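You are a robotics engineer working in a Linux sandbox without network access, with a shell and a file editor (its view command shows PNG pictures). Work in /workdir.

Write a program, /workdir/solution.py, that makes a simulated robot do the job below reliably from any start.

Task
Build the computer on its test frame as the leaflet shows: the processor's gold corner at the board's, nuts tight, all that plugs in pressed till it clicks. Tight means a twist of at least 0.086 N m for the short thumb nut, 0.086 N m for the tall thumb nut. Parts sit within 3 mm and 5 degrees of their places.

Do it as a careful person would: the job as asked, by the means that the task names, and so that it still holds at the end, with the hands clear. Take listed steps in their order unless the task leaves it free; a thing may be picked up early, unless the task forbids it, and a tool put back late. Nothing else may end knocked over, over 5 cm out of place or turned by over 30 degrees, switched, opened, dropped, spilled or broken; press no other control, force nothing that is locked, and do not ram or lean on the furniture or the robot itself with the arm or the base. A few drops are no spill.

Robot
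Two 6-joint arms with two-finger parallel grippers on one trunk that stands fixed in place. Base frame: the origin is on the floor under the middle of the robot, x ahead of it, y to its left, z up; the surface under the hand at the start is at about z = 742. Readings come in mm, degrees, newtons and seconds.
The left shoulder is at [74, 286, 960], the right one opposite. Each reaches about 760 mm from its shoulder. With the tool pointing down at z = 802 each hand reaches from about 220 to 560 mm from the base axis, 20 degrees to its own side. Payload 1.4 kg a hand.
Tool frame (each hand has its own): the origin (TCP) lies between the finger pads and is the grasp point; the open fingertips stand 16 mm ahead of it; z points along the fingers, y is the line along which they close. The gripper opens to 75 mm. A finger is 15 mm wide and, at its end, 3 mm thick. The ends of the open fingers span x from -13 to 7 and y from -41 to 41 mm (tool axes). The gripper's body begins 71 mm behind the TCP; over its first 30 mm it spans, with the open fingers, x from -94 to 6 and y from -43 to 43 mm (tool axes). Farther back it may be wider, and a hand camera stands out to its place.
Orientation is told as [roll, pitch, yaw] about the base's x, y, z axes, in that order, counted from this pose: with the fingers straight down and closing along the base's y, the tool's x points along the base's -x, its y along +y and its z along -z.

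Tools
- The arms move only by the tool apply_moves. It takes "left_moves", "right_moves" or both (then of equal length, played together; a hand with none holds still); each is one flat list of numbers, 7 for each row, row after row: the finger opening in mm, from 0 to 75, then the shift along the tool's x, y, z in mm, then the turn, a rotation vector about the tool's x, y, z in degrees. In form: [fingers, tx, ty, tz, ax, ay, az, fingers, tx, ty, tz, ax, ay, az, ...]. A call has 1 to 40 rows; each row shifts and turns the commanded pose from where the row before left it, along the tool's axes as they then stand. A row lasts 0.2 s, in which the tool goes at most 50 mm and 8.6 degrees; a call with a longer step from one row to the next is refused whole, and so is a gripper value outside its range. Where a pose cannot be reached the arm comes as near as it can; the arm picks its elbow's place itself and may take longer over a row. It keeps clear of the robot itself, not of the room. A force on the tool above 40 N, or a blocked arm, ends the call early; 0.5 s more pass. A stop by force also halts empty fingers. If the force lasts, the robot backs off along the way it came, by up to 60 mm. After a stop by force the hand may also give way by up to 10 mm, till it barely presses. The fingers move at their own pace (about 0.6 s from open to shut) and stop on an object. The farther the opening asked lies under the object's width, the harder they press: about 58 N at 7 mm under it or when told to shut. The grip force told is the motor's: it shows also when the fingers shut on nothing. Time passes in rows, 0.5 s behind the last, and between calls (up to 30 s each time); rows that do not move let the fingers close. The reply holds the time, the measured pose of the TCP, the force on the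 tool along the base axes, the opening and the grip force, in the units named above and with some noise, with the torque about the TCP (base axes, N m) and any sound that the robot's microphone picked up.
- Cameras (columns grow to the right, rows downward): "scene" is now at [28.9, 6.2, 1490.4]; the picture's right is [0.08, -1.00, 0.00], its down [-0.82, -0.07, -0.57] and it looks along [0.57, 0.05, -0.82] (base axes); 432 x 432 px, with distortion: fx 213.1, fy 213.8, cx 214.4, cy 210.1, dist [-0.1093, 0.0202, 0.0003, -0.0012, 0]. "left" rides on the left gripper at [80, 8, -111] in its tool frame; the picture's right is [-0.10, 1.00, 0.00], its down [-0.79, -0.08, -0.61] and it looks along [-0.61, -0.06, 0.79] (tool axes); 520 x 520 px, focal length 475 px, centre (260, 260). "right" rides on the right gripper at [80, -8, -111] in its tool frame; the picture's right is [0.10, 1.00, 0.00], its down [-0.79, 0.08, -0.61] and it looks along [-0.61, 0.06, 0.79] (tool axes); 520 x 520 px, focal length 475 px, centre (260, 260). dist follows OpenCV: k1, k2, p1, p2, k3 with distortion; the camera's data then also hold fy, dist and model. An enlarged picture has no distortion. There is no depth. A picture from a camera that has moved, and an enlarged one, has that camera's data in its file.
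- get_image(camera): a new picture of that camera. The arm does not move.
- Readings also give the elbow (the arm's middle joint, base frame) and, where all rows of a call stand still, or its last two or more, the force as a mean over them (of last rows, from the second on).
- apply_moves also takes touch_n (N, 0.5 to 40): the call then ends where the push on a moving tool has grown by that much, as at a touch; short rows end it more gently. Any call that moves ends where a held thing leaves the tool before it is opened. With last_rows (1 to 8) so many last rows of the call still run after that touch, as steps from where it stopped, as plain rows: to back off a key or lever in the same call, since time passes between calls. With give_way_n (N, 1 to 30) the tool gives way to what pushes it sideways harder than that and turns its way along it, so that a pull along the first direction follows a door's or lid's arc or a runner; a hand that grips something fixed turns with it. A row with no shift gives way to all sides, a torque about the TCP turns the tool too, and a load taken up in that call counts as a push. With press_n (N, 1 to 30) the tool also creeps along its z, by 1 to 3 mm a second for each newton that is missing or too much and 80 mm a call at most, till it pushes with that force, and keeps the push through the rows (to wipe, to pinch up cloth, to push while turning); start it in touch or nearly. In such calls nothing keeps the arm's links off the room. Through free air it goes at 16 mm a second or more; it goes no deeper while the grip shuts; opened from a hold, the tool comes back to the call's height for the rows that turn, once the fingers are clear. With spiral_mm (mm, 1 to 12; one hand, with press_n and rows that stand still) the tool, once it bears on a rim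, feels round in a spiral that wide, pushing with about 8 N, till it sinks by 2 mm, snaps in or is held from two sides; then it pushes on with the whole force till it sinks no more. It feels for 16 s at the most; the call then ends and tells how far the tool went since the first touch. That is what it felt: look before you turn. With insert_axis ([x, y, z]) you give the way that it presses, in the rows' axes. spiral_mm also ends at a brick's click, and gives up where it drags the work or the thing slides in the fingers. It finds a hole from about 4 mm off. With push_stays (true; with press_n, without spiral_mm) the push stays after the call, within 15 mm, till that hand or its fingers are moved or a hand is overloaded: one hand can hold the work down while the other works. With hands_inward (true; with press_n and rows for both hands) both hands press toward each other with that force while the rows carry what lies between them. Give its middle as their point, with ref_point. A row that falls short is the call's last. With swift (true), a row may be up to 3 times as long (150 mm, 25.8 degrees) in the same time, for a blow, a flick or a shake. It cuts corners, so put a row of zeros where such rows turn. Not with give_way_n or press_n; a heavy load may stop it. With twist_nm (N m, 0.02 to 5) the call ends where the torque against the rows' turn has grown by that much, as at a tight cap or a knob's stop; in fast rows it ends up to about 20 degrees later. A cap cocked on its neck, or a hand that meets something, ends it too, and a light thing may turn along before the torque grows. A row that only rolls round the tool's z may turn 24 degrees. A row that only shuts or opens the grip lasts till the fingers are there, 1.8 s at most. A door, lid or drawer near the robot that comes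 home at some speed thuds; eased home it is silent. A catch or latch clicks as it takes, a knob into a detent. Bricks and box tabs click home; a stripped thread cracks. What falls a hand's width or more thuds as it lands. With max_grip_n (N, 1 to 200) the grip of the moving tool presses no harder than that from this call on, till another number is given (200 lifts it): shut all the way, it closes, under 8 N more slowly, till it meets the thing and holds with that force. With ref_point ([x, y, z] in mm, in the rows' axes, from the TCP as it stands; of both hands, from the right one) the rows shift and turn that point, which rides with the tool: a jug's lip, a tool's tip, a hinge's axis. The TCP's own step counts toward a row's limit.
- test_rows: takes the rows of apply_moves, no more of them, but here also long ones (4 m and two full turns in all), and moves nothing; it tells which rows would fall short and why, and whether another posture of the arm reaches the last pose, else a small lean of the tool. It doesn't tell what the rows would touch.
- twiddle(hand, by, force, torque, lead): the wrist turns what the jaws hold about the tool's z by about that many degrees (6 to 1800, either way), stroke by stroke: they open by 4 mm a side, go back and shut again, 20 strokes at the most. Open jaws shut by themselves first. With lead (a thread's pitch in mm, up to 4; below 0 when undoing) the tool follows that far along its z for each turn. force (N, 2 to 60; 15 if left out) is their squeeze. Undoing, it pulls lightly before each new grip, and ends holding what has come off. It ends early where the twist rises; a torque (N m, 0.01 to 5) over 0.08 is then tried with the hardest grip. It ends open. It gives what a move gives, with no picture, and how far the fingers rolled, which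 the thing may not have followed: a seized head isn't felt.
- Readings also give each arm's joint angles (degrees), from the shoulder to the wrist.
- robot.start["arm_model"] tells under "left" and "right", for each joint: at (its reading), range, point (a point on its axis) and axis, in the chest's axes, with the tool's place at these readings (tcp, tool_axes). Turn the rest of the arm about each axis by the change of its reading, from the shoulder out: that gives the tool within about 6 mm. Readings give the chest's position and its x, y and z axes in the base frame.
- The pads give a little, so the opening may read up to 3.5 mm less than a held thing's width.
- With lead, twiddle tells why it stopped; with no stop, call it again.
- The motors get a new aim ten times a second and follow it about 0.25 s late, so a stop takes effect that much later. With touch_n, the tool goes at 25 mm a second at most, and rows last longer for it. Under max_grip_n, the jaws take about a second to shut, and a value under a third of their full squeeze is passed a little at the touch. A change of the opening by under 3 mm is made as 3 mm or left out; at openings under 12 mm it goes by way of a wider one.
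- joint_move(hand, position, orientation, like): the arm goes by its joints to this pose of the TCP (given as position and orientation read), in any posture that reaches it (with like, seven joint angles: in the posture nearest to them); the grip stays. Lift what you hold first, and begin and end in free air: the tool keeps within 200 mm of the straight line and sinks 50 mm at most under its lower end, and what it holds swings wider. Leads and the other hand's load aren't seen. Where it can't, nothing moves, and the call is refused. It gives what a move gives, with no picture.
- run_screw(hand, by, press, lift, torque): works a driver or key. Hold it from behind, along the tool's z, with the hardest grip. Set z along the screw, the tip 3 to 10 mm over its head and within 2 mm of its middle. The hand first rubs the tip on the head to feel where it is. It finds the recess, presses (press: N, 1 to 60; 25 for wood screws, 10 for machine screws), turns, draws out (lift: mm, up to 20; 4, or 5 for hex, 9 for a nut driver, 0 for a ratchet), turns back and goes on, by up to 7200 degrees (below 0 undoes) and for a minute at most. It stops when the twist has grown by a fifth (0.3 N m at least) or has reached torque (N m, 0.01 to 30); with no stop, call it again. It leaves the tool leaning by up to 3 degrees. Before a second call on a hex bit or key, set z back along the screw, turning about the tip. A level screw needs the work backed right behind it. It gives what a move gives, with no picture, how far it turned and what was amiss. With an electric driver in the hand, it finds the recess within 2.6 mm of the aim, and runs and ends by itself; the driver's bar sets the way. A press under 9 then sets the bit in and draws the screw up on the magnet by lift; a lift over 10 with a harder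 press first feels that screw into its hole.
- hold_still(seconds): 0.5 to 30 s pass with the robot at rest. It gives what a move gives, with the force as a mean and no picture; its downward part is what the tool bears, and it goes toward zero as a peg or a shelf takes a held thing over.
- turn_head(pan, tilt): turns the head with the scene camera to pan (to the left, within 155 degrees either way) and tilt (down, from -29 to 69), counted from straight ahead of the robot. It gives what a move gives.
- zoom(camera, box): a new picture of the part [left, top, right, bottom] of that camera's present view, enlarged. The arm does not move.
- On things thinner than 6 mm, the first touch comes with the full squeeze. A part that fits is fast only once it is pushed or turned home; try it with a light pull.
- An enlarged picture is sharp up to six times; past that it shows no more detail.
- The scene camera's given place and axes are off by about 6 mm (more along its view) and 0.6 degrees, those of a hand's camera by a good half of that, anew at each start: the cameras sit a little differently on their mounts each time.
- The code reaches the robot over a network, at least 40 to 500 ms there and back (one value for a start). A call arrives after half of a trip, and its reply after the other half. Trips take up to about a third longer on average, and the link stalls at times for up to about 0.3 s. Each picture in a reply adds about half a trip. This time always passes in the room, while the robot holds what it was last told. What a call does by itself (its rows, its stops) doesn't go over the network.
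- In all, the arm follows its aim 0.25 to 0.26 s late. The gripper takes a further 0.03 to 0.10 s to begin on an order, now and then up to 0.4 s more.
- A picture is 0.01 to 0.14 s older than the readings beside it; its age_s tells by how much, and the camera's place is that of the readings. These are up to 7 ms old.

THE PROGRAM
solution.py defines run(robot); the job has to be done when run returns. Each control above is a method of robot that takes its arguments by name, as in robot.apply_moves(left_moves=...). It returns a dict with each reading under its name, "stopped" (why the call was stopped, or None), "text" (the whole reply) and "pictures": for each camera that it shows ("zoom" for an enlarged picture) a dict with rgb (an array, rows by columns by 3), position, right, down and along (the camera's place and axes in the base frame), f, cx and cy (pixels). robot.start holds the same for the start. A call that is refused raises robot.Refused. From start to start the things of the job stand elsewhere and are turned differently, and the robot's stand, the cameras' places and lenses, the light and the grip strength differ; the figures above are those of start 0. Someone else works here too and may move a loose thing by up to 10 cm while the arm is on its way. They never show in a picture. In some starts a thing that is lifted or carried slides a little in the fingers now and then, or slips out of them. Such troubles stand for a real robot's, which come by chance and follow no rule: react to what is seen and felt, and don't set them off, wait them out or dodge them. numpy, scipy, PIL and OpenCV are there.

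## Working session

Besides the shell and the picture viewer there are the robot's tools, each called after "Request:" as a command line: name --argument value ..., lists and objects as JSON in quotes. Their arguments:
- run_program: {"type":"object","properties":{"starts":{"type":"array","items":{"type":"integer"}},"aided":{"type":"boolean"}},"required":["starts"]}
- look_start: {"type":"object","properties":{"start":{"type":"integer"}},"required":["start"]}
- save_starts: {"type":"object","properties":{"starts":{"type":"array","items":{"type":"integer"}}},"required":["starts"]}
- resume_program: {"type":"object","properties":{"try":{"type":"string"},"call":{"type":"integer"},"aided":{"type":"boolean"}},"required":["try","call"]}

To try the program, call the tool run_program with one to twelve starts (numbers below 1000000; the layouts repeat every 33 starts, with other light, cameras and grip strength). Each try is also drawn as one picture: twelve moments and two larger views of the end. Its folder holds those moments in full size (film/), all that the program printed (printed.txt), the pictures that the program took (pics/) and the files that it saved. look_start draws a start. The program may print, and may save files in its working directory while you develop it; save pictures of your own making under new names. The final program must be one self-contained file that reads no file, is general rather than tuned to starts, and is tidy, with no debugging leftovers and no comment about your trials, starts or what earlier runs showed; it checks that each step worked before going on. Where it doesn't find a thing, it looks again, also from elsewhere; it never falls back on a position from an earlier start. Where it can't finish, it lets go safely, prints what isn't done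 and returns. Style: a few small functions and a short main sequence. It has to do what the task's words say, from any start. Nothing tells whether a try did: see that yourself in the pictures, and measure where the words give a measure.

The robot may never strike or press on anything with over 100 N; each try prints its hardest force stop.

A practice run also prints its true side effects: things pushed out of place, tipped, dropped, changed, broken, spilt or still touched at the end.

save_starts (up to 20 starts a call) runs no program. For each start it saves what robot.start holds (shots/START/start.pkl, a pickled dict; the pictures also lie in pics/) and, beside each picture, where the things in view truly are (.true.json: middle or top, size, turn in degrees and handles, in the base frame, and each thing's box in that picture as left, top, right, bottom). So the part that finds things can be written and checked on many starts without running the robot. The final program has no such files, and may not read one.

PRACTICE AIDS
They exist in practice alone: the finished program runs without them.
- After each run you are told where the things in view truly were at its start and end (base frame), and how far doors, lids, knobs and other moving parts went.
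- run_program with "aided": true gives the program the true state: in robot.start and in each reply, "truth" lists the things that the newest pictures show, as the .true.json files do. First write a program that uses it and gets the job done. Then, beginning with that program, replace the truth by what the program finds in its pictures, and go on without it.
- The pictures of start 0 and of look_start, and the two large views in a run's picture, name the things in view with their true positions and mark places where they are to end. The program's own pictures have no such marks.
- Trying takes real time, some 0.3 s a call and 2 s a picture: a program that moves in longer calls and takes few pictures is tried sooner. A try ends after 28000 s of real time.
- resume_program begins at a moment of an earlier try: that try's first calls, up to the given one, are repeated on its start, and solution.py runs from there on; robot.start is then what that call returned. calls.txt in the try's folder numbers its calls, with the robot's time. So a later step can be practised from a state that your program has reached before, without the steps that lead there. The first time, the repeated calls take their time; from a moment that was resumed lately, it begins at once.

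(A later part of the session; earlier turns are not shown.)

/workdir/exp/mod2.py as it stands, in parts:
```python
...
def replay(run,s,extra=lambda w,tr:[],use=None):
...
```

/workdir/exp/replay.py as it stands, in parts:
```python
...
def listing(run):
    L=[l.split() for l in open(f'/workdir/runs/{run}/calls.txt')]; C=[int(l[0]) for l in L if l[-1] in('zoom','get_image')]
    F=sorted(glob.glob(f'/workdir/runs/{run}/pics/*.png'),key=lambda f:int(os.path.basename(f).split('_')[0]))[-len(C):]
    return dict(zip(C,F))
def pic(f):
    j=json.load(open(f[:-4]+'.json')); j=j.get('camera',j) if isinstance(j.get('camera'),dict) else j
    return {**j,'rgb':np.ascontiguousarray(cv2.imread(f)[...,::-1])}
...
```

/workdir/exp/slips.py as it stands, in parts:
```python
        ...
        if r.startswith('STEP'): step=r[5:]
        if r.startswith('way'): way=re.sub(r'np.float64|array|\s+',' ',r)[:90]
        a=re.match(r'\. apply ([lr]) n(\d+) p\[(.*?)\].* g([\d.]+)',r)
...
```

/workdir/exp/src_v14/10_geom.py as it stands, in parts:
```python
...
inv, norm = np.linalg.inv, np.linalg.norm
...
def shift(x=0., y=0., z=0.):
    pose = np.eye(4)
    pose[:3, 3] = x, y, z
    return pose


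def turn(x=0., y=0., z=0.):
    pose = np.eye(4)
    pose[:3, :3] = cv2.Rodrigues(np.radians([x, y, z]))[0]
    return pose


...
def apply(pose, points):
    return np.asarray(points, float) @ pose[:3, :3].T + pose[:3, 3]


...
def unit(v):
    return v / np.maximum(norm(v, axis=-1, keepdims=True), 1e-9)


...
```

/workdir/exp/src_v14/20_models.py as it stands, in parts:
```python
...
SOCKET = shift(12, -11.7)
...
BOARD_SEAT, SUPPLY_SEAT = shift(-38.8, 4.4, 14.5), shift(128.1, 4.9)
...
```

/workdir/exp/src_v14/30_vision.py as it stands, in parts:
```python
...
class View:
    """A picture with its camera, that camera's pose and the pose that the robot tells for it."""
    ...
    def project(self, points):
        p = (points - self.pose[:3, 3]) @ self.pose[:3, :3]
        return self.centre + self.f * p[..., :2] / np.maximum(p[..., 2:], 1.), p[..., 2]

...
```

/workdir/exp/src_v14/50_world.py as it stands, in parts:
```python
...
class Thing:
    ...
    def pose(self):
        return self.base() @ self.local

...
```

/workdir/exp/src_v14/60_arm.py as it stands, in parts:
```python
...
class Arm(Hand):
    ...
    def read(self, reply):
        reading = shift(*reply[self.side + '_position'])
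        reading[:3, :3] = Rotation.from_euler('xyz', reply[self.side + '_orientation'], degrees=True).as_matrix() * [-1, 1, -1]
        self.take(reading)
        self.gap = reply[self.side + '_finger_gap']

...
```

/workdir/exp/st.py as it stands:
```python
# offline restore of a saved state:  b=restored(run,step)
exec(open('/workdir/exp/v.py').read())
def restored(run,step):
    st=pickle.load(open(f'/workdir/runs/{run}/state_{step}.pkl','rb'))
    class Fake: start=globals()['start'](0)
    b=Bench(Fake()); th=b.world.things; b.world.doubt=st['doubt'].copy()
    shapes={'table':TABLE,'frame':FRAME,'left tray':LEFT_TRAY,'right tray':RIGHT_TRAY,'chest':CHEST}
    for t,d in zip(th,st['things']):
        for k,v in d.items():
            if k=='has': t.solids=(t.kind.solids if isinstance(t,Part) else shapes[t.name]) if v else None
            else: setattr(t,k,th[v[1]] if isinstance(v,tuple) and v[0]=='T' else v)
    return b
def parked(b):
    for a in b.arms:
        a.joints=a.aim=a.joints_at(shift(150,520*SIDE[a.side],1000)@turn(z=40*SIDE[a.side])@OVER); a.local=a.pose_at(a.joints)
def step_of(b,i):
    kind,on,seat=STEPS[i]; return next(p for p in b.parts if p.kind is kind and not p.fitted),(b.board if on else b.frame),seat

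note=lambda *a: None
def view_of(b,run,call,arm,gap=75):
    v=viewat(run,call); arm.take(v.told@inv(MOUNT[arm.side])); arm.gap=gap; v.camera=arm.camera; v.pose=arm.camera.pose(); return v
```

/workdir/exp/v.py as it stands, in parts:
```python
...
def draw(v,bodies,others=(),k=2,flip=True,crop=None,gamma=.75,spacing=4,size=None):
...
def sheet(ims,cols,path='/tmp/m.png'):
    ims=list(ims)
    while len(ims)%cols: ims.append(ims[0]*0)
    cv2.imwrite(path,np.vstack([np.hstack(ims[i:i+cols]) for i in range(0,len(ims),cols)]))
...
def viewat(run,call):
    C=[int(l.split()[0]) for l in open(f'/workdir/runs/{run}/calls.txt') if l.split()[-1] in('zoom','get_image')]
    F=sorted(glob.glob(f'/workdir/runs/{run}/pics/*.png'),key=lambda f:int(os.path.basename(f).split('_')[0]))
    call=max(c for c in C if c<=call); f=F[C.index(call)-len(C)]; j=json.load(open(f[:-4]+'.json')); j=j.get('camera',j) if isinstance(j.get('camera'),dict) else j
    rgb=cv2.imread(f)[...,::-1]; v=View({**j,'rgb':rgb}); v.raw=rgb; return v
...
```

Request:
run_program --starts '[54,58,59,60,62,64,101,32,67,72,75,79]'

```text
start 54: the program ran to its end; ended at 2131 s after 1179 calls; force stops 0; side effects: none; picture: runs/040_start54/film.png
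truly, at the start (base frame, mm): test frame middle [508.0, -92.0, 758.0], turned -91.0 degrees; main board middle [566.0, 184.0, 779.0], turned -91.0 degrees; processor middle [335.0, 134.0, 758.0], turned -1.0 degrees; finned cooler middle [302.0, -206.0, 759.0], turned 109.0 degrees; power supply middle [430.0, -448.0, 788.0], turned 91.0 degrees; short thumb nut middle [385.0, 308.0, 750.0], turned 93.0 degrees; tall thumb nut middle [430.0, 215.0, 755.0], turned -86.0 degrees; memory module middle [475.0, -292.0, 766.0], turned -90.0 degrees; solid state drive middle [620.0, -293.0, 798.0], turned -90.0 degrees; aerial middle [635.0, -398.0, 802.0], turned -90.0 degrees; short thumb nut middle [320.0, 182.0, 756.0], turned -71.0 degrees; tall thumb nut middle [428.0, 167.0, 755.0], turned -147.0 degrees; memory module middle [475.0, -334.0, 766.0], turned -90.0 degrees; solid state drive middle [620.0, -338.0, 798.0], turned -90.0 degrees; aerial middle [635.0, -453.0, 802.0], turned -90.0 degrees; graphics card middle [475.0, -381.0, 782.0], turned -90.0 degrees
truly, at the end (base frame, mm): test frame middle [381.0, -72.0, 758.0], turned -90.0 degrees; main board middle [385.0, -32.0, 779.0], turned -90.0 degrees; finned cooler middle [372.0, -43.0, 789.0], turned 90.0 degrees; power supply middle [385.0, -199.0, 790.0], turned 90.0 degrees; tall thumb nut middle [418.0, -43.0, 795.0], turned 43.0 degrees; memory module middle [373.0, 14.0, 783.0], turned -90.0 degrees; solid state drive middle [428.0, -148.0, 800.0], turned -90.0 degrees; aerial middle [480.0, 73.0, 816.0], turned -31.0 degrees; short thumb nut middle [309.0, -77.0, 774.0], turned 57.0 degrees; tall thumb nut middle [328.0, -44.0, 795.0], turned 109.0 degrees; memory module middle [373.0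, -104.0, 783.0], turned -90.0 degrees; solid state drive middle [344.0, -148.0, 800.0], turned -91.0 degrees; aerial middle [481.0, -214.0, 816.0], turned 0.0 degrees; graphics card middle [377.0, 53.0, 799.0], turned -90.0 degrees; cooler fan middle [372.0, -43.0, 807.0], turned 0.0 degrees; wireless card middle [425.0, -9.0, 779.0], turned -90.0 degrees
Trying again: the finned cooler is not as it was.
Trying again: the processor did not go into its seat.

start 58: the program ran to its end; ended at 2180 s after 1248 calls; force stops 0; side effects: none; picture: runs/040_start58/film.png
truly, at the start (base frame, mm): test frame middle [547.0, -76.0, 758.0], turned -91.0 degrees; main board middle [610.0, 202.0, 779.0], turned -90.0 degrees; processor middle [380.0, 147.0, 758.0], turned 0.0 degrees; finned cooler middle [353.0, -228.0, 763.0], turned 49.0 degrees; power supply middle [538.0, -438.0, 788.0], turned -91.0 degrees; short thumb nut middle [380.0, 277.0, 758.0], turned -90.0 degrees; tall thumb nut middle [472.0, 299.0, 754.0], turned 115.0 degrees; memory module middle [527.0, -277.0, 766.0], turned -91.0 degrees; solid state drive middle [672.0, -280.0, 798.0], turned -91.0 degrees; aerial middle [684.0, -385.0, 802.0], turned -91.0 degrees; short thumb nut middle [317.0, 231.0, 750.0], turned 131.0 degrees; tall thumb nut middle [470.0, 178.0, 754.0], turned -114.0 degrees; memory module middle [526.0, -319.0, 766.0], turned -91.0 degrees; solid state drive middle [671.0, -325.0, 798.0], turned -91.0 degrees; aerial middle [683.0, -440.0, 802.0], turned -91.0 degrees; graphics card middle [525.0, -366.0, 782.0], turned -91.0 degrees
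truly, at the end (base frame, mm): test frame middle [425.0, -69.0, 758.0], turned -91.0 degrees; main board middle [431.0, -29.0, 779.0], turned -90.0 degrees; finned cooler middle [419.0, -41.0, 789.0], turned 90.0 degrees; power supply middle [428.0, -195.0, 790.0], turned -91.0 degrees; short thumb nut middle [353.0, -73.0, 774.0], turned -92.0 degrees; tall thumb nut middle [374.0, -41.0, 795.0], turned 66.0 degrees; memory module middle [420.0, 17.0, 783.0], turned -90.0 degrees; solid state drive middle [471.0, -146.0, 800.0], turned -90.0 degrees; aerial middle [527.0, 75.0, 816.0], turned -16.0 degrees; tall thumb nut middle [464.0, -42.0, 795.0], turned 24.0 degrees; memory module middle [419.0, -101.0, 783.0], turned -90.0 degrees; solid state drive middle [387.0, -145.0, 800.0], turned -90.0 degrees; aerial middle [524.0, -212.0, 816.0], turned -17.0 degrees; graphics card middle [424.0, 55.0, 799.0], turned -90.0 degrees; cooler fan middle [419.0, -41.0, 807.0], turned 90.0 degrees; wireless card middle [471.0, -8.0, 779.0], turned -90.0 degrees

start 59: the program ran to its end; ended at 2663 s after 1261 calls; force stops 0; side effects: none; picture: runs/040_start59/film.png
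truly, at the start (base frame, mm): test frame middle [547.0, 150.0, 758.0], turned -89.0 degrees; main board middle [610.0, 452.0, 779.0], turned -90.0 degrees; processor middle [380.0, 397.0, 758.0], turned 0.0 degrees; finned cooler middle [370.0, 221.0, 759.0], turned 162.0 degrees; power supply middle [540.0, -204.0, 788.0], turned -90.0 degrees; tall thumb nut middle [470.0, 578.0, 748.0], turned -82.0 degrees; memory module middle [525.0, -42.0, 766.0], turned -90.0 degrees; solid state drive middle [670.0, -43.0, 798.0], turned -90.0 degrees; aerial middle [685.0, -148.0, 802.0], turned -90.0 degrees; tall thumb nut middle [485.0, 477.0, 769.0], turned -90.0 degrees; memory module middle [525.0, -84.0, 766.0], turned -90.0 degrees; solid state drive middle [670.0, -88.0, 798.0], turned -90.0 degrees; aerial middle [685.0, -203.0, 802.0], turned -90.0 degrees; graphics card middle [525.0, -131.0, 782.0], turned -90.0 degrees; cooler fan middle [390.0, -198.0, 755.0], turned -90.0 degrees; boot stick middle [488.0, 397.0, 773.0], turned -90.0 degrees
truly, at the end (base frame, mm): test frame middle [423.0, 182.0, 758.0], turned -89.0 degrees; main board middle [427.0, 222.0, 779.0], turned -89.0 degrees; finned cooler middle [416.0, 210.0, 789.0], turned 92.0 degrees; power supply middle [430.0, 56.0, 790.0], turned -89.0 degrees; tall thumb nut middle [371.0, 209.0, 795.0], turned 150.0 degrees; memory module middle [414.0, 268.0, 783.0], turned -88.0 degrees; solid state drive middle [471.0, 107.0, 800.0], turned -89.0 degrees; aerial middle [520.0, 329.0, 816.0], turned -172.0 degrees; tall thumb nut middle [461.0, 211.0, 795.0], turned 144.0 degrees; memory module middle [417.0, 150.0, 783.0], turned -89.0 degrees; solid state drive middle [387.0, 105.0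, 800.0], turned -89.0 degrees; aerial middle [526.0, 42.0, 816.0], turned -29.0 degrees; graphics card middle [417.0, 307.0, 799.0], turned -88.0 degrees; cooler fan middle [416.0, 210.0, 807.0], turned 1.0 degrees; beeper middle [470.0, 177.0, 774.0], turned 169.0 degrees; boot stick middle [328.0, 80.0, 775.0], turned 92.0 degrees
Trying again: the finned cooler is not as it was.

start 60: the program ran to its end; ended at 2313 s after 1193 calls; force stops 0; side effects: none; picture: runs/040_start60/film.png
truly, at the start (base frame, mm): test frame middle [488.0, -45.0, 758.0], turned -6.0 degrees; main board middle [560.0, 252.0, 779.0], turned -90.0 degrees; processor middle [330.0, 197.0, 758.0], turned 0.0 degrees; finned cooler middle [352.0, -275.0, 765.0], turned -2.0 degrees; power supply middle [500.0, -397.0, 788.0], turned -92.0 degrees; short thumb nut middle [263.0, 322.0, 750.0], turned -14.0 degrees; tall thumb nut middle [343.0, 359.0, 752.0], turned 117.0 degrees; memory module middle [492.0, -235.0, 766.0], turned -92.0 degrees; solid state drive middle [637.0, -242.0, 798.0], turned -92.0 degrees; aerial middle [647.0, -347.0, 802.0], turned -92.0 degrees; short thumb nut middle [295.0, 269.0, 752.0], turned -177.0 degrees; tall thumb nut middle [349.0, 241.0, 754.0], turned -133.0 degrees; memory module middle [490.0, -277.0, 766.0], turned -92.0 degrees; solid state drive middle [635.0, -287.0, 798.0], turned -92.0 degrees; aerial middle [645.0, -402.0, 802.0], turned -92.0 degrees; graphics card middle [488.0, -325.0, 782.0], turned -92.0 degrees
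truly, at the end (base frame, mm): test frame middle [419.0, -80.0, 758.0], turned 1.0 degrees; main board middle [379.0, -76.0, 779.0], turned 1.0 degrees; finned cooler middle [391.0, -87.0, 789.0], turned 1.0 degrees; power supply middle [545.0, -74.0, 790.0], turned 1.0 degrees; tall thumb nut middle [392.0, -133.0, 795.0], turned -1.0 degrees; memory module middle [333.0, -88.0, 783.0], turned 1.0 degrees; solid state drive middle [495.0, -32.0, 800.0], turned 1.0 degrees; aerial middle [273.0, 19.0, 816.0], turned 45.0 degrees; tall thumb nut middle [391.0, -43.0, 795.0], turned -3.0 degrees; memory module middle [451.0, -87.0, 783.0], turned 1.0 degrees; solid state drive middle [496.0, -116.0, 800.0], turned 0.0 degrees; aerial middle [560.0, 22.0, 816.0], turned -89.0 degrees; graphics card middle [295.0, -85.0, 799.0], turned 1.0 degrees; cooler fan middle [391.0, -87.0, 807.0], turned 1.0 degrees; beeper middle [425.0, -33.0, 774.0], turned 15.0 degrees; boot stick middle [520.0, -176.0, 775.0], turned -180.0 degrees

start 62: the program ran to its end; ended at 2111 s after 1136 calls; force stops 0; side effects: none; picture: runs/040_start62/film.png
truly, at the start (base frame, mm): test frame middle [489.0, -30.0, 758.0], turned -86.0 degrees; main board middle [517.0, 276.0, 779.0], turned -89.0 degrees; processor middle [288.0, 218.0, 758.0], turned 1.0 degrees; finned cooler middle [259.0, -229.0, 765.0], turned -88.0 degrees; power supply middle [440.0, -404.0, 788.0], turned -90.0 degrees; short thumb nut middle [227.0, 369.0, 750.0], turned 90.0 degrees; tall thumb nut middle [379.0, 330.0, 755.0], turned 8.0 degrees; memory module middle [425.0, -242.0, 766.0], turned -90.0 degrees; solid state drive middle [570.0, -243.0, 798.0], turned -90.0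 degrees; aerial middle [585.0, -348.0, 802.0], turned -90.0 degrees; short thumb nut middle [330.0, 147.0, 750.0], turned 2.0 degrees; tall thumb nut middle [392.0, 299.0, 769.0], turned -89.0 degrees; memory module middle [425.0, -284.0, 766.0], turned -90.0 degrees; solid state drive middle [570.0, -288.0, 798.0], turned -90.0 degrees; graphics card middle [425.0, -331.0, 782.0], turned -90.0 degrees; cooler fan middle [290.0, -398.0, 755.0], turned -90.0 degrees
truly, at the end (base frame, mm): test frame middle [379.0, -24.0, 758.0], turned -84.0 degrees; main board middle [379.0, 17.0, 779.0], turned -84.0 degrees; finned cooler middle [368.0, 3.0, 789.0], turned -84.0 degrees; power supply middle [396.0, -149.0, 790.0], turned -84.0 degrees; tall thumb nut middle [324.0, -1.0, 795.0], turned -108.0 degrees; memory module middle [362.0, 61.0, 783.0], turned -84.0 degrees; solid state drive middle [433.0, -95.0, 800.0], turned -84.0 degrees; aerial middle [463.0, 131.0, 816.0], turned -27.0 degrees; tall thumb nut middle [413.0, 8.0, 795.0], turned -27.0 degrees; memory module middle [374.0, -56.0, 783.0], turned -84.0 degrees; solid state drive middle [350.0, -103.0, 800.0], turned -83.0 degrees; aerial middle [493.0, -155.0, 816.0], turned -10.0 degrees; graphics card middle [362.0, 100.0, 799.0], turned -84.0 degrees; cooler fan middle [368.0, 3.0, 807.0], turned 6.0 degrees; beeper middle [425.0, -25.0, 774.0], turned -15.0 degrees; boot stick middle [292.0, -133.0, 775.0], turned 96.0 degrees
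Trying again: the graphics card has slipped out of the hand.

start 64: the program ran to its end; ended at 2423 s after 1223 calls; force stops 0; side effects: none; picture: runs/040_start64/film.png
truly, at the start (base frame, mm): test frame middle [575.0, 166.0, 758.0], turned -97.0 degrees; main board middle [610.0, 452.0, 779.0], turned -90.0 degrees; processor middle [380.0, 397.0, 758.0], turned 0.0 degrees; finned cooler middle [386.0, 119.0, 759.0], turned -8.0 degrees; power supply middle [540.0, -204.0, 788.0], turned -90.0 degrees; short thumb nut middle [331.0, 572.0, 750.0], turned -96.0 degrees; tall thumb nut middle [499.0, 529.0, 755.0], turned 114.0 degrees; memory module middle [525.0, -42.0, 766.0], turned -90.0 degrees; solid state drive middle [670.0, -43.0, 798.0], turned -90.0 degrees; aerial middle [685.0, -148.0, 802.0], turned -90.0 degrees; short thumb nut middle [313.0, 453.0, 750.0], turned 41.0 degrees; tall thumb nut middle [403.0, 464.0, 755.0], turned -85.0 degrees; memory module middle [525.0, -84.0, 766.0], turned -90.0 degrees; solid state drive middle [670.0, -88.0, 798.0], turned -90.0 degrees; aerial middle [685.0, -203.0, 802.0], turned -90.0 degrees; graphics card middle [525.0, -131.0, 782.0], turned -90.0 degrees
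truly, at the end (base frame, mm): test frame middle [448.0, 180.0, 758.0], turned -96.0 degrees; main board middle [457.0, 220.0, 779.0], turned -96.0 degrees; finned cooler middle [443.0, 209.0, 789.0], turned 84.0 degrees; power supply middle [439.0, 53.0, 790.0], turned -96.0 degrees; tall thumb nut middle [399.0, 214.0, 795.0], turned 151.0 degrees; memory module middle [450.0, 267.0, 783.0], turned -96.0 degrees; solid state drive middle [487.0, 99.0, 800.0], turned -96.0 degrees; aerial middle [564.0, 313.0, 816.0], turned 54.0 degrees; tall thumb nut middle [489.0, 204.0, 795.0], turned 143.0 degrees; memory module middle [437.0, 150.0, 783.0], turned -96.0 degrees; solid state drive middle [403.0, 108.0, 800.0], turned -96.0 degrees; aerial middle [532.0, 28.0, 816.0], turned -20.0 degrees; graphics card middle [458.0, 305.0, 799.0], turned -96.0 degrees; cooler fan middle [443.0, 209.0, 807.0], turned -7.0 degrees; wireless card middle [499.0, 237.0, 779.0], turned 83.0 degrees; beeper middle [494.0, 170.0, 774.0], turned -169.0 degrees

start 101: the program ran to its end; ended at 3583 s after 1649 calls; force stops 0; side effects: none; picture: runs/040_start101/film.png
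truly, at the start (base frame, mm): test frame middle [429.0, 19.0, 758.0], turned 83.0 degrees; main board middle [428.0, 312.0, 779.0], turned -91.0 degrees; processor middle [197.0, 261.0, 758.0], turned -1.0 degrees; finned cooler middle [207.0, -175.0, 765.0], turned -46.0 degrees; power supply middle [390.0, -354.0, 788.0], turned -90.0 degrees; short thumb nut middle [223.0, 408.0, 756.0], turned -171.0 degrees; tall thumb nut middle [304.0, 390.0, 769.0], turned -91.0 degrees; memory module middle [375.0, -192.0, 766.0], turned -90.0 degrees; solid state drive middle [520.0, -193.0, 798.0], turned -90.0 degrees; aerial middle [535.0, -298.0, 802.0], turned -90.0 degrees; tall thumb nut middle [305.0, 309.0, 755.0], turned -177.0 degrees; memory module middle [375.0, -234.0, 766.0], turned -90.0 degrees; solid state drive middle [520.0, -238.0, 798.0], turned -90.0 degrees; aerial middle [535.0, -353.0, 802.0], turned -90.0 degrees; graphics card middle [375.0, -281.0, 782.0], turned -90.0 degrees; cooler fan middle [188.0, -359.0, 754.0], turned -103.0 degrees
truly, at the end (base frame, mm): test frame middle [382.0, 10.0, 758.0], turned 84.0 degrees; main board middle [372.0, -29.0, 779.0], turned 84.0 degrees; finned cooler middle [386.0, -18.0, 789.0], turned -96.0 degrees; power supply middle [391.0, 136.0, 790.0], turned -96.0 degrees; tall thumb nut middle [430.0, -23.0, 795.0], turned -121.0 degrees; memory module middle [379.0, -76.0, 783.0], turned -96.0 degrees; solid state drive middle [343.0, 91.0, 800.0], turned -96.0 degrees; aerial middle [267.0, -123.0, 816.0], turned -111.0 degrees; tall thumb nut middle [341.0, -13.0, 795.0], turned 93.0 degrees; memory module middle [392.0, 41.0, 783.0], turned -96.0 degrees; solid state drive middle [427.0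, 82.0, 800.0], turned -96.0 degrees; aerial middle [298.0, 162.0, 816.0], turned -22.0 degrees; graphics card middle [371.0, -114.0, 799.0], turned 84.0 degrees; cooler fan middle [386.0, -18.0, 807.0], turned 173.0 degrees; boot stick middle [489.0, 100.0, 775.0], turned 84.0 degrees; orange box middle [370.0, 547.0, 758.0], turned -90.0 degrees
Trying again: the fingers missed the short thumb nut.
Trying again: left hand out of reach, approached as far as the arm can: row 4 (row 4: the arm would meet the robot's body; short by 5.0 mm and 1.0 degrees).
Trying again: the boot stick does not come to hand.
Trying again: the boot stick does not come to hand.

start 32: the program ran to its end; ended at 2222 s after 1159 calls; force stops 0; side effects: none; picture: runs/040_start32/film.png
truly, at the start (base frame, mm): test frame middle [401.0, -17.0, 758.0], turned -179.0 degrees; main board middle [525.0, 228.0, 779.0], turned -87.0 degrees; processor middle [298.0, 162.0, 758.0], turned 3.0 degrees; finned cooler middle [237.0, -203.0, 759.0], turned -174.0 degrees; power supply middle [486.0, -341.0, 788.0], turned 74.0 degrees; short thumb nut middle [344.0, 371.0, 750.0], turned 11.0 degrees; tall thumb nut middle [397.0, 297.0, 769.0], turned -87.0 degrees; memory module middle [465.0, -187.0, 766.0], turned -91.0 degrees; solid state drive middle [610.0, -190.0, 798.0], turned -91.0 degrees; aerial middle [623.0, -295.0, 802.0], turned -91.0 degrees; short thumb nut middle [224.0, 212.0, 750.0], turned 51.0 degrees; tall thumb nut middle [399.0, 247.0, 769.0], turned -87.0 degrees; memory module middle [464.0, -229.0, 766.0], turned -91.0 degrees; solid state drive middle [609.0, -235.0, 798.0], turned -91.0 degrees; aerial middle [622.0, -350.0, 802.0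], turned -91.0 degrees; graphics card middle [463.0, -277.0, 782.0], turned -91.0 degrees
truly, at the end (base frame, mm): test frame middle [387.0, -31.0, 758.0], turned -179.0 degrees; main board middle [427.0, -35.0, 779.0], turned -179.0 degrees; finned cooler middle [415.0, -24.0, 789.0], turned -179.0 degrees; power supply middle [260.0, -38.0, 790.0], turned -179.0 degrees; tall thumb nut middle [414.0, 22.0, 795.0], turned -11.0 degrees; memory module middle [472.0, -23.0, 783.0], turned 1.0 degrees; solid state drive middle [311.0, -78.0, 800.0], turned 1.0 degrees; aerial middle [533.0, -129.0, 816.0], turned -29.0 degrees; short thumb nut middle [503.0, -109.0, 774.0], turned -36.0 degrees; tall thumb nut middle [415.0, -68.0, 795.0], turned -89.0 degrees; memory module middle [354.0, -24.0, 783.0], turned 1.0 degrees; solid state drive middle [310.0, 6.0, 800.0], turned 1.0 degrees; aerial middle [246.0, -132.0, 816.0], turned 31.0 degrees; graphics card middle [511.0, -26.0, 799.0], turned -179.0 degrees; cooler fan middle [415.0, -24.0, 807.0], turned -89.0 degrees; wireless card middle [449.0, -75.0, 779.0], turned 1.0 degrees
Trying again: the fingers missed the beeper.

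start 67: the program ran to its end; ended at 1995 s after 1114 calls; force stops 0; side effects: none; picture: runs/040_start67/film.png
truly, at the start (base frame, mm): test frame middle [458.0, -1.0, 758.0], turned 3.0 degrees; main board middle [510.0, 252.0, 779.0], turned -90.0 degrees; processor middle [280.0, 197.0, 758.0], turned 0.0 degrees; finned cooler middle [271.0, -232.0, 765.0], turned -63.0 degrees; power supply middle [468.0, -351.0, 788.0], turned -82.0 degrees; short thumb nut middle [265.0, 296.0, 755.0], turned -83.0 degrees; tall thumb nut middle [391.0, 364.0, 752.0], turned 154.0 degrees; memory module middle [432.0, -193.0, 766.0], turned -82.0 degrees; solid state drive middle [576.0, -174.0, 798.0], turned -82.0 degrees; aerial middle [604.0, -276.0, 802.0], turned -82.0 degrees; short thumb nut middle [297.0, 253.0, 755.0], turned -104.0 degrees; tall thumb nut middle [360.0, 242.0, 754.0], turned -149.0 degrees; memory module middle [437.0, -235.0, 766.0], turned -82.0 degrees; solid state drive middle [582.0, -219.0, 798.0], turned -82.0 degrees; aerial middle [612.0, -331.0, 802.0], turned -82.0 degrees; graphics card middle [444.0, -282.0, 782.0], turned -82.0 degrees
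truly, at the end (base frame, mm): test frame middle [392.0, -33.0, 758.0], turned 6.0 degrees; main board middle [351.0, -32.0, 779.0], turned 6.0 degrees; finned cooler middle [364.0, -43.0, 789.0], turned 6.0 degrees; power supply middle [517.0, -15.0, 790.0], turned 6.0 degrees; tall thumb nut middle [369.0, -88.0, 795.0], turned 161.0 degrees; memory module middle [307.0, -49.0, 783.0], turned 6.0 degrees; solid state drive middle [463.0, 22.0, 800.0], turned 6.0 degrees; aerial middle [237.0, 50.0, 816.0], turned 66.0 degrees; short thumb nut middle [405.0, -104.0, 774.0], turned 9.0 degrees; tall thumb nut middle [359.0, 2.0, 795.0], turned -89.0 degrees; memory module middle [424.0, -36.0, 783.0], turned 6.0 degrees; solid state drive middle [472.0, -62.0, 800.0], turned 6.0 degrees; aerial middle [522.0, 82.0, 816.0], turned -82.0 degrees; graphics card middle [268.0, -50.0, 799.0], turned 7.0 degrees; cooler fan middle [364.0, -43.0, 807.0], turned -84.0 degrees; wireless card middle [325.0, 5.0, 779.0], turned -174.0 degrees

start 72: the program ran to its end; ended at 2560 s after 1112 calls; force stops 0; side effects: none; picture: runs/040_start72/film.png
truly, at the start (base frame, mm): test frame middle [462.0, -139.0, 758.0], turned -1.0 degrees; main board middle [515.0, 203.0, 779.0], turned -88.0 degrees; processor middle [287.0, 139.0, 758.0], turned 2.0 degrees; finned cooler middle [233.0, -257.0, 763.0], turned -176.0 degrees; power supply middle [486.0, -448.0, 788.0], turned 98.0 degrees; short thumb nut middle [228.0, 289.0, 750.0], turned 93.0 degrees; tall thumb nut middle [374.0, 321.0, 748.0], turned 72.0 degrees; memory module middle [425.0, -292.0, 766.0], turned -90.0 degrees; solid state drive middle [570.0, -293.0, 798.0],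 turned -90.0 degrees; aerial middle [585.0, -398.0, 802.0], turned -90.0 degrees; short thumb nut middle [274.0, 186.0, 755.0], turned -59.0 degrees; tall thumb nut middle [360.0, 215.0, 754.0], turned 178.0 degrees; memory module middle [425.0, -334.0, 766.0], turned -90.0 degrees; solid state drive middle [570.0, -338.0, 798.0], turned -90.0 degrees; aerial middle [585.0, -453.0, 802.0], turned -90.0 degrees; graphics card middle [425.0, -381.0, 782.0], turned -90.0 degrees
truly, at the end (base frame, mm): test frame middle [395.0, -87.0, 758.0], turned -4.0 degrees; main board middle [355.0, -78.0, 779.0], turned -4.0 degrees; finned cooler middle [366.0, -90.0, 789.0], turned 176.0 degrees; power supply middle [521.0, -91.0, 790.0], turned 176.0 degrees; tall thumb nut middle [363.0, -136.0, 795.0], turned -121.0 degrees; memory module middle [309.0, -87.0, 783.0], turned -4.0 degrees; solid state drive middle [475.0, -45.0, 800.0], turned -4.0 degrees; aerial middle [258.0, 23.0, 816.0], turned -64.0 degrees; tall thumb nut middle [370.0, -46.0, 795.0], turned -13.0 degrees; memory module middle [426.0, -95.0, 783.0], turned -4.0 degrees; solid state drive middle [469.0, -129.0, 800.0], turned -4.0 degrees; aerial middle [544.0, 3.0, 816.0], turned -94.0 degrees; graphics card middle [270.0, -80.0, 799.0], turned -4.0 degrees; cooler fan middle [366.0, -90.0, 807.0], turned 86.0 degrees; boot stick middle [488.0, -190.0, 775.0], turned -4.0 degrees; orange box middle [420.0, 447.0, 758.0], turned -90.0 degrees

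start 75: the program ran to its end; ended at 2214 s after 1240 calls; force stops 0; side effects: none; picture: runs/040_start75/film.png
truly, at the start (base frame, mm): test frame middle [512.0, 2.0, 758.0], turned -92.0 degrees; main board middle [618.0, 293.0, 779.0], turned -91.0 degrees; processor middle [386.0, 244.0, 758.0], turned -1.0 degrees; finned cooler middle [358.0, -304.0, 765.0], turned -140.0 degrees; power supply middle [540.0, -354.0, 788.0], turned -90.0 degrees; short thumb nut middle [379.0, 361.0, 756.0], turned -11.0 degrees; tall thumb nut middle [404.0, 419.0, 748.0], turned -124.0 degrees; memory module middle [525.0, -192.0, 766.0], turned -90.0 degrees; solid state drive middle [670.0, -193.0, 798.0], turned -90.0 degrees; aerial middle [685.0, -298.0, 802.0], turned -90.0 degrees; short thumb nut middle [328.0, 318.0, 750.0], turned -14.0 degrees; tall thumb nut middle [500.0, 341.0, 755.0], turned -146.0 degrees; memory module middle [525.0, -234.0, 766.0], turned -90.0 degrees; solid state drive middle [670.0, -238.0, 798.0], turned -90.0 degrees; aerial middle [685.0, -353.0, 802.0], turned -90.0 degrees; graphics card middle [525.0, -281.0, 782.0], turned -90.0 degrees
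truly, at the end (base frame, mm): test frame middle [432.0, 30.0, 758.0], turned -91.0 degrees; main board middle [437.0, 71.0, 779.0], turned -91.0 degrees; finned cooler middle [424.0, 59.0, 789.0], turned -91.0 degrees; power supply middle [435.0, -96.0, 790.0], turned -91.0 degrees; short thumb nut middle [513.0, 145.0, 774.0], turned 25.0 degrees; tall thumb nut middle [379.0, 60.0, 795.0], turned -178.0 degrees; memory module middle [425.0, 117.0, 783.0], turned -90.0 degrees; solid state drive middle [478.0, -46.0, 800.0], turned -91.0 degrees; aerial middle [533.0, 174.0, 816.0], turned 32.0 degrees; short thumb nut middle [360.0, 26.0, 774.0], turned -22.0 degrees; tall thumb nut middle [469.0, 59.0, 795.0], turned -17.0 degrees; memory module middle [424.0, -1.0, 783.0], turned -90.0 degrees; solid state drive middle [394.0, -45.0, 800.0], turned -90.0 degrees; aerial middle [530.0, -113.0, 816.0], turned -14.0 degrees; graphics card middle [429.0, 156.0, 799.0], turned -91.0 degrees; cooler fan middle [424.0, 59.0, 807.0], turned 180.0 degrees
Trying again: the fingers missed the memory module.

start 79: the program ran to its end; ended at 2100 s after 1069 calls; force stops 0; side effects: none; picture: runs/040_start79/film.png
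truly, at the start (base frame, mm): test frame middle [431.0, -15.0, 758.0], turned 2.0 degrees; main board middle [510.0, 252.0, 779.0], turned -90.0 degrees; processor middle [280.0, 197.0, 758.0], turned 0.0 degrees; finned cooler middle [269.0, -246.0, 765.0], turned -94.0 degrees; power supply middle [440.0, -404.0, 788.0], turned -90.0 degrees; short thumb nut middle [224.0, 353.0, 750.0], turned -101.0 degrees; tall thumb nut middle [373.0, 377.0, 748.0], turned 111.0 degrees; memory module middle [425.0, -242.0, 766.0], turned -90.0 degrees; solid state drive middle [570.0, -243.0, 798.0], turned -90.0 degrees; aerial middle [585.0, -348.0, 802.0], turned -90.0 degrees; short thumb nut middle [234.0, 231.0, 750.0], turned 49.0 degrees; tall thumb nut middle [374.0, 268.0, 755.0], turned 86.0 degrees; memory module middle [425.0, -284.0, 766.0], turned -90.0 degrees; solid state drive middle [570.0, -288.0, 798.0], turned -90.0 degrees; aerial middle [585.0, -403.0, 802.0], turned -90.0 degrees; graphics card middle [425.0, -331.0, 782.0], turned -90.0 degrees
truly, at the end (base frame, mm): test frame middle [421.0, -23.0, 758.0], turned 4.0 degrees; main board middle [380.0, -20.0, 779.0], turned 4.0 degrees; finned cooler middle [394.0, -32.0, 789.0], turned -177.0 degrees; power supply middle [546.0, -10.0, 790.0], turned 4.0 degrees; short thumb nut middle [431.0, -94.0, 774.0], turned 107.0 degrees; tall thumb nut middle [390.0, 13.0, 795.0], turned 52.0 degrees; memory module middle [335.0, -35.0, 783.0], turned 4.0 degrees; solid state drive middle [494.0, 30.0, 800.0], turned 4.0 degrees; aerial middle [270.0, 67.0, 816.0], turned 4.0 degrees; tall thumb nut middle [396.0, -77.0, 795.0], turned -124.0 degrees; memory module middle [453.0, -28.0, 783.0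], turned 4.0 degrees; solid state drive middle [499.0, -54.0, 800.0], turned 4.0 degrees; aerial middle [556.0, 87.0, 816.0], turned -86.0 degrees; graphics card middle [296.0, -34.0, 799.0], turned 4.0 degrees; cooler fan middle [394.0, -32.0, 807.0], turned 94.0 degrees; wireless card middle [356.0, 18.0, 779.0], turned 3.0 degrees
```

```bash
cd /workdir; cmp solution.py exp/final_v14.py && echo same; for d in runs/040_*; do echo "$d: $(cat $d/printed.txt | tr '\n' '|' | cut -c1-300)"; done; ls runs/040_start101 runs/040_start101/film; cat exp/raw.py
```

```text
same
runs/040_start101: Trying again: the fingers missed the short thumb nut.|Trying again: left hand out of reach, approached as far as the arm can: row 4 (row 4: the arm would meet the robot's body; short by 5.0 mm and 1.0 degrees).|Trying again: the boot stick does not come to hand.|Trying again: the boot stick does not
runs/040_start32: Trying again: the fingers missed the beeper.|
runs/040_start54: Trying again: the finned cooler is not as it was.|Trying again: the processor did not go into its seat.|
runs/040_start58: 
runs/040_start59: Trying again: the finned cooler is not as it was.|
runs/040_start60: 
runs/040_start62: Trying again: the graphics card has slipped out of the hand.|
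runs/040_start64: 
runs/040_start67: 
runs/040_start72: 
runs/040_start75: Trying again: the fingers missed the memory module.|
runs/040_start79: 
runs/040_start101:
calls.txt
film
film.png
pics
printed.txt
solution.py

runs/040_start101/film:
00_0s.png
01_76s.png
02_193s.png
03_335s.png
04_530s.png
05_816s.png
06_1256s.png
07_1562s.png
08_1924s.png
09_2368s.png
10_3229s.png
11_3583s.png
# raw.py run cols size call ... : plain pictures; prints the tool's read pose
exec(open('/workdir/exp/v.py').read())
run,cols,size=sys.argv[1],int(sys.argv[2]),int(sys.argv[3])
def one(c):
    r=run
    if ':' in c: r,c=c.split(':')
    im=draw(viewat(r,int(c)),[],size=size); cv2.putText(im,c,(4,16),0,.55,(0,255,255),2); return im
sheet([one(c) for c in sys.argv[4:]],cols)
```

View /workdir/runs/040_start101/film.png

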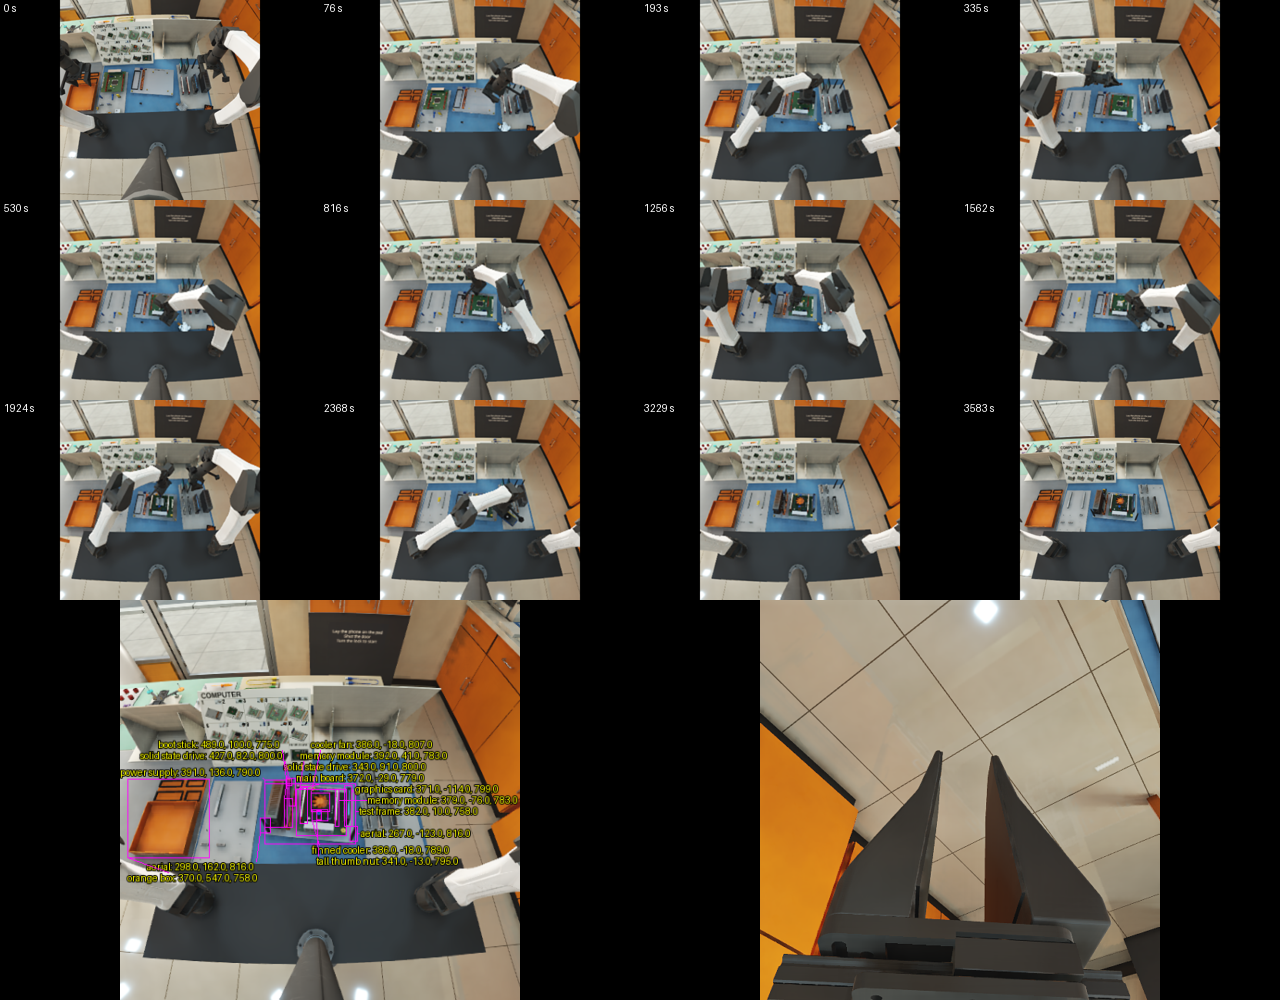

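```bash
cd /workdir; export OMP_NUM_THREADS=1; cat > exp/ends40.py <<'E'
# frame, board, cooler, psu, tall nuts, rams, ssds, aerials, gpu, fan  (x, y of the true middles at the end)
END={54:((381,-72,-90),[(385,-32),(372,-43),(385,-199),(418,-43),(328,-44),(373,14),(373,-104),(428,-148),(344,-148),(480,73),(481,-214),(377,53),(372,-43)]),
58:((425,-69,-90.6),[(431,-29),(419,-41),(428,-195),(464,-42),(374,-41),(420,17),(419,-101),(471,-146),(387,-145),(527,75),(524,-212),(424,55),(419,-41)]),
59:((423,182,-88.8),[(427,222),(416,210),(430,56),(461,211),(371,209),(414,268),(417,150),(471,107),(387,105),(520,329),(526,42),(417,307),(416,210)]),
60:((419,-80,.6),[(379,-76),(391,-87),(545,-74),(391,-43),(392,-133),(333,-88),(451,-87),(495,-32),(496,-116),(273,19),(560,22),(295,-85),(391,-87)]),
62:((379,-24,-84),[(379,17),(368,3),(396,-149),(413,8),(324,-1),(362,61),(374,-56),(433,-95),(350,-103),(463,131),(493,-155),(362,100),(368,3)]),
64:((448,180,-96.4),[(457,220),(443,209),(439,53),(489,204),(399,214),(450,267),(437,150),(487,99),(403,108),(564,313),(532,28),(458,305),(443,209)]),
101:((382,10,83.8),[(372,-29),(386,-18),(391,136),(341,-13),(430,-23),(379,-76),(392,41),(343,91),(427,82),(267,-123),(298,162),(371,-114),(386,-18)]),
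32:((387,-31,-179.4),[(427,-35),(415,-24),(260,-38),(415,-68),(414,22),(472,-23),(354,-24),(311,-78),(310,6),(533,-129),(246,-132),(511,-26),(415,-24)]),
67:((392,-33,6.4),[(351,-32),(364,-43),(517,-15),(359,2),(369,-88),(307,-49),(424,-36),(463,22),(472,-62),(237,50),(522,82),(268,-50),(364,-43)]),
72:((395,-87,-4),[(355,-78),(366,-90),(521,-91),(370,-46),(363,-136),(309,-87),(426,-95),(475,-45),(469,-129),(258,23),(544,3),(270,-80),(366,-90)]),
75:((432,30,-90.6),[(437,71),(424,59),(435,-96),(469,59),(379,60),(425,117),(424,-1),(478,-46),(394,-45),(533,174),(530,-113),(429,156),(424,59)]),
79:((421,-23,4),[(380,-20),(394,-32),(546,-10),(390,13),(396,-77),(335,-35),(453,-28),(494,30),(499,-54),(270,67),(556,87),(296,-34),(394,-32)])}
E
cat > /tmp/m40.py <<'E'
exec(open('/workdir/exp/replay.py').read()); exec(open('/workdir/exp/ends40.py').read())
L=np.array([apply(inv(shift(f[0],f[1])@turn(z=f[2])),np.c_[p,np.zeros(len(p))])[:,:2] for f,p in END.values()])
print(np.median(L,0).round(1).tolist()); print('largest offset from the usual place, per start:',dict(zip(END,norm(L-np.median(L,0),axis=2).max(1).round(1).tolist())))
E
python /tmp/m40.py
cat > /tmp/v40.py <<'E'
exec(open('/workdir/exp/replay.py').read()); exec(open('/workdir/exp/ends40.py').read())
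for s in map(int,sys.argv[1:]):
    run=f'040_start{s}'; f=END[s][0]; F=shift(f[0],f[1],749.6)@turn(z=f[2])@shift(-1.4); B=F@BOARD_SEAT; P=listing(run); n=max(P); best=[]
    for c,fn in P.items():
        if ('left' in fn or 'right' in fn) and .3*n<c<.68*n:
            v=View(pic(fn)); u,d=v.project(apply(B@SOCKET,[[0,0,7]]))
            if not(d[0]>0 and (abs(u[0]-260)<190).all()): continue
            r=int(v.f*45/d[0])+25; x,y=u[0].astype(int); im=pic(fn)['rgb'][max(y-r,0):y+r,max(x-r,0):x+r].astype(float)
            best.append((c,v,u[0],d[0],unit(v.pose[:3,3]-B[:3,3])[2]))
    print(s,n,[(c,round(k,1)) for c,_,_,_,k in best])
E
python /tmp/v40.py 54 58 59 60 62 64 101 32 67 72 75 79 | sed 's/np.float64//g; s/[() ]//g' | cut -c1-330
```

```text
[[-40.3, 4.7], [-28.1, -6.9], [126.1, 4.3], [-28.2, 38.1], [-28.2, -52.2], [-86.1, -7.1], [31.7, -7.3], [76.4, 46.9], [76.3, -37.0], [-145.0, 100.0], [142.0, 100.0], [-125.1, -3.5], [-28.1, -6.9]]
largest offset from the usual place, per start: {54: 2.3, 58: 1.7, 59: 0.8, 60: 1.1, 62: 1.2, 64: 1.4, 101: 1.3, 32: 1.6, 67: 0.9, 72: 2.0, 75: 1.8, 79: 1.3}
541178[382,0.7,384,0.3,478,0.8,480,0.3,535,0.4,553,0.4,562,0.8,564,0.6,590,0.8,592,0.4,620,0.9,622,0.3,650,0.8,652,0.4,685,0.9,687,0.6,706,0.3,710,0.2,720,1.0,722,0.4,740,0.8,742,0.7,757,0.7,775,0.7,794,0.7]
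581247[410,0.8,412,0.3,466,0.4,487,0.3,496,0.7,498,0.6,524,0.8,526,0.6,558,0.8,560,0.3,588,0.8,590,0.4,625,0.8,627,0.5,683,0.6,725,0.8,727,0.8,741,0.7,758,0.7,776,0.7,836,0.8,838,0.6]
591260[394,0.9,396,0.3,443,0.3,459,0.3,487,0.6,515,0.9,517,0.6,541,0.6,543,0.4,571,0.5,573,0.7,612,0.9,614,0.6,652,0.4,668,0.8,670,0.8,685,0.8,703,0.8,722,0.8,780,0.6,802,0.8,804,0.8,819,0.7,838,0.7]
601192[369,0.5,384,0.3,393,0.8,395,0.6,418,0.2,451,0.9,453,0.7,483,0.8,485,0.4,510,0.6,512,0.3,543,0.8,545,0.5,574,0.8,576,0.6,600,0.5,609,0.9,611,0.6,631,0.3,635,0.2,645,1.0,647,0.5,684,0.8,701,0.8,721,0.8,768,0.7,770,0.7,786,0.7,788,0.7,802,0.7]
621135[378,0.9,380,0.3,441,0.4,467,0.8,469,0.6,498,0.8,500,0.5,533,0.3,560,0.8,562,0.4,580,0.5,596,0.9,598,0.5,615,0.2,633,0.4,654,0.8,656,0.8,670,0.8,687,0.8,706,0.8,756,0.5]
641222[398,0.8,400,0.3,423,0.5,476,0.5,507,0.8,509,0.6,538,0.9,540,0.4,569,0.6,571,0.4,603,0.3,623,0.5,640,0.8,642,0.5,677,0.3,699,0.8,701,0.8,715,0.8,732,0.8,751,0.8,781,0.9,783,0.4,803,0.8,805,0.8,819,0.7]
1011648[507,0.9,509,0.3,530,0.6,570,0.8,572,0.3,601,0.9,603,0.5,633,0.7,660,0.9,662,0.3,693,0.8,695,0.3,730,1.0,732,0.4,768,0.3,770,0.6,870,0.3,881,0.6,898,0.8,900,0.7,916,0.7,936,0.7,955,0.7,979,0.4,1029,0.5,1031,0.7]
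321158[376,0.9,378,0.5,438,0.5,497,0.9,499,0.4,524,0.3,535,0.8,561,0.8,563,0.4,592,0.8,594,0.6,622,0.9,624,0.5,661,0.9,663,0.4,686,0.2,693,0.4,704,0.5,726,0.8,728,0.8,744,0.8,761,0.8,780,0.8]
671113[334,0.9,336,0.5,365,0.6,420,0.9,422,0.7,452,0.8,454,0.3,481,0.7,483,0.5,526,0.8,528,0.6,555,0.8,557,0.6,575,0.6,592,0.9,594,0.5,617,0.3,647,0.6,754,0.9,756,0.3]
721111[348,0.5,372,0.8,374,0.5,397,0.3,428,0.6,458,0.8,460,0.3,476,0.3,485,0.6,487,0.2,514,0.8,516,0.6,544,0.8,546,0.6,567,0.4,582,1.0,584,0.4,608,0.2,617,0.9,619,0.6]
751239[386,0.5,405,0.5,427,0.9,429,0.3,480,0.4,507,0.8,509,0.5,535,0.8,537,0.4,567,0.5,613,0.4,627,0.8,629,0.4,668,0.8,670,0.6,723,0.6,759,0.8,777,0.8,796,0.8,828,0.6]
791068[332,0.5,355,0.9,357,0.5,374,0.5,410,0.8,412,0.4,439,0.8,441,0.3,468,0.7,470,0.5,497,0.8,499,0.6,525,0.8,527,0.6,545,0.5,560,0.9,562,0.6,604,0.9,606,0.6,695,0.3,719,0.9,721,0.6]
```

```bash
cd /workdir; export OMP_NUM_THREADS=1; cat > /tmp/w40.py <<'E'
exec(open('/workdir/exp/replay.py').read()); exec(open('/workdir/exp/ends40.py').read())
ims=[]
for a in sys.argv[2:]:
    s,c=map(int,a.split(':')); run=f'040_start{s}'; f=END[s][0]; F=shift(f[0],f[1],749.6)@turn(z=f[2])@shift(-1.4); B=F@BOARD_SEAT
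    v=viewat(run,c); u,d=v.project(apply(B,[[0,0,7]])); w=int(min(520,2*v.f*125/d[0]))
    im=draw(v,[],size=480,crop=(u[0],w)); cv2.putText(im,a,(4,16),0,.55,(0,255,255),2); ims.append(im)
sheet(ims,3,sys.argv[1])
E
python /tmp/w40.py /tmp/m.png 54:652 58:627 59:573 60:576 62:562 64:642; python /tmp/w40.py /tmp/n.png 101:633 32:594 67:528 72:516 75:567 79:499
```

```text
(no output)
```

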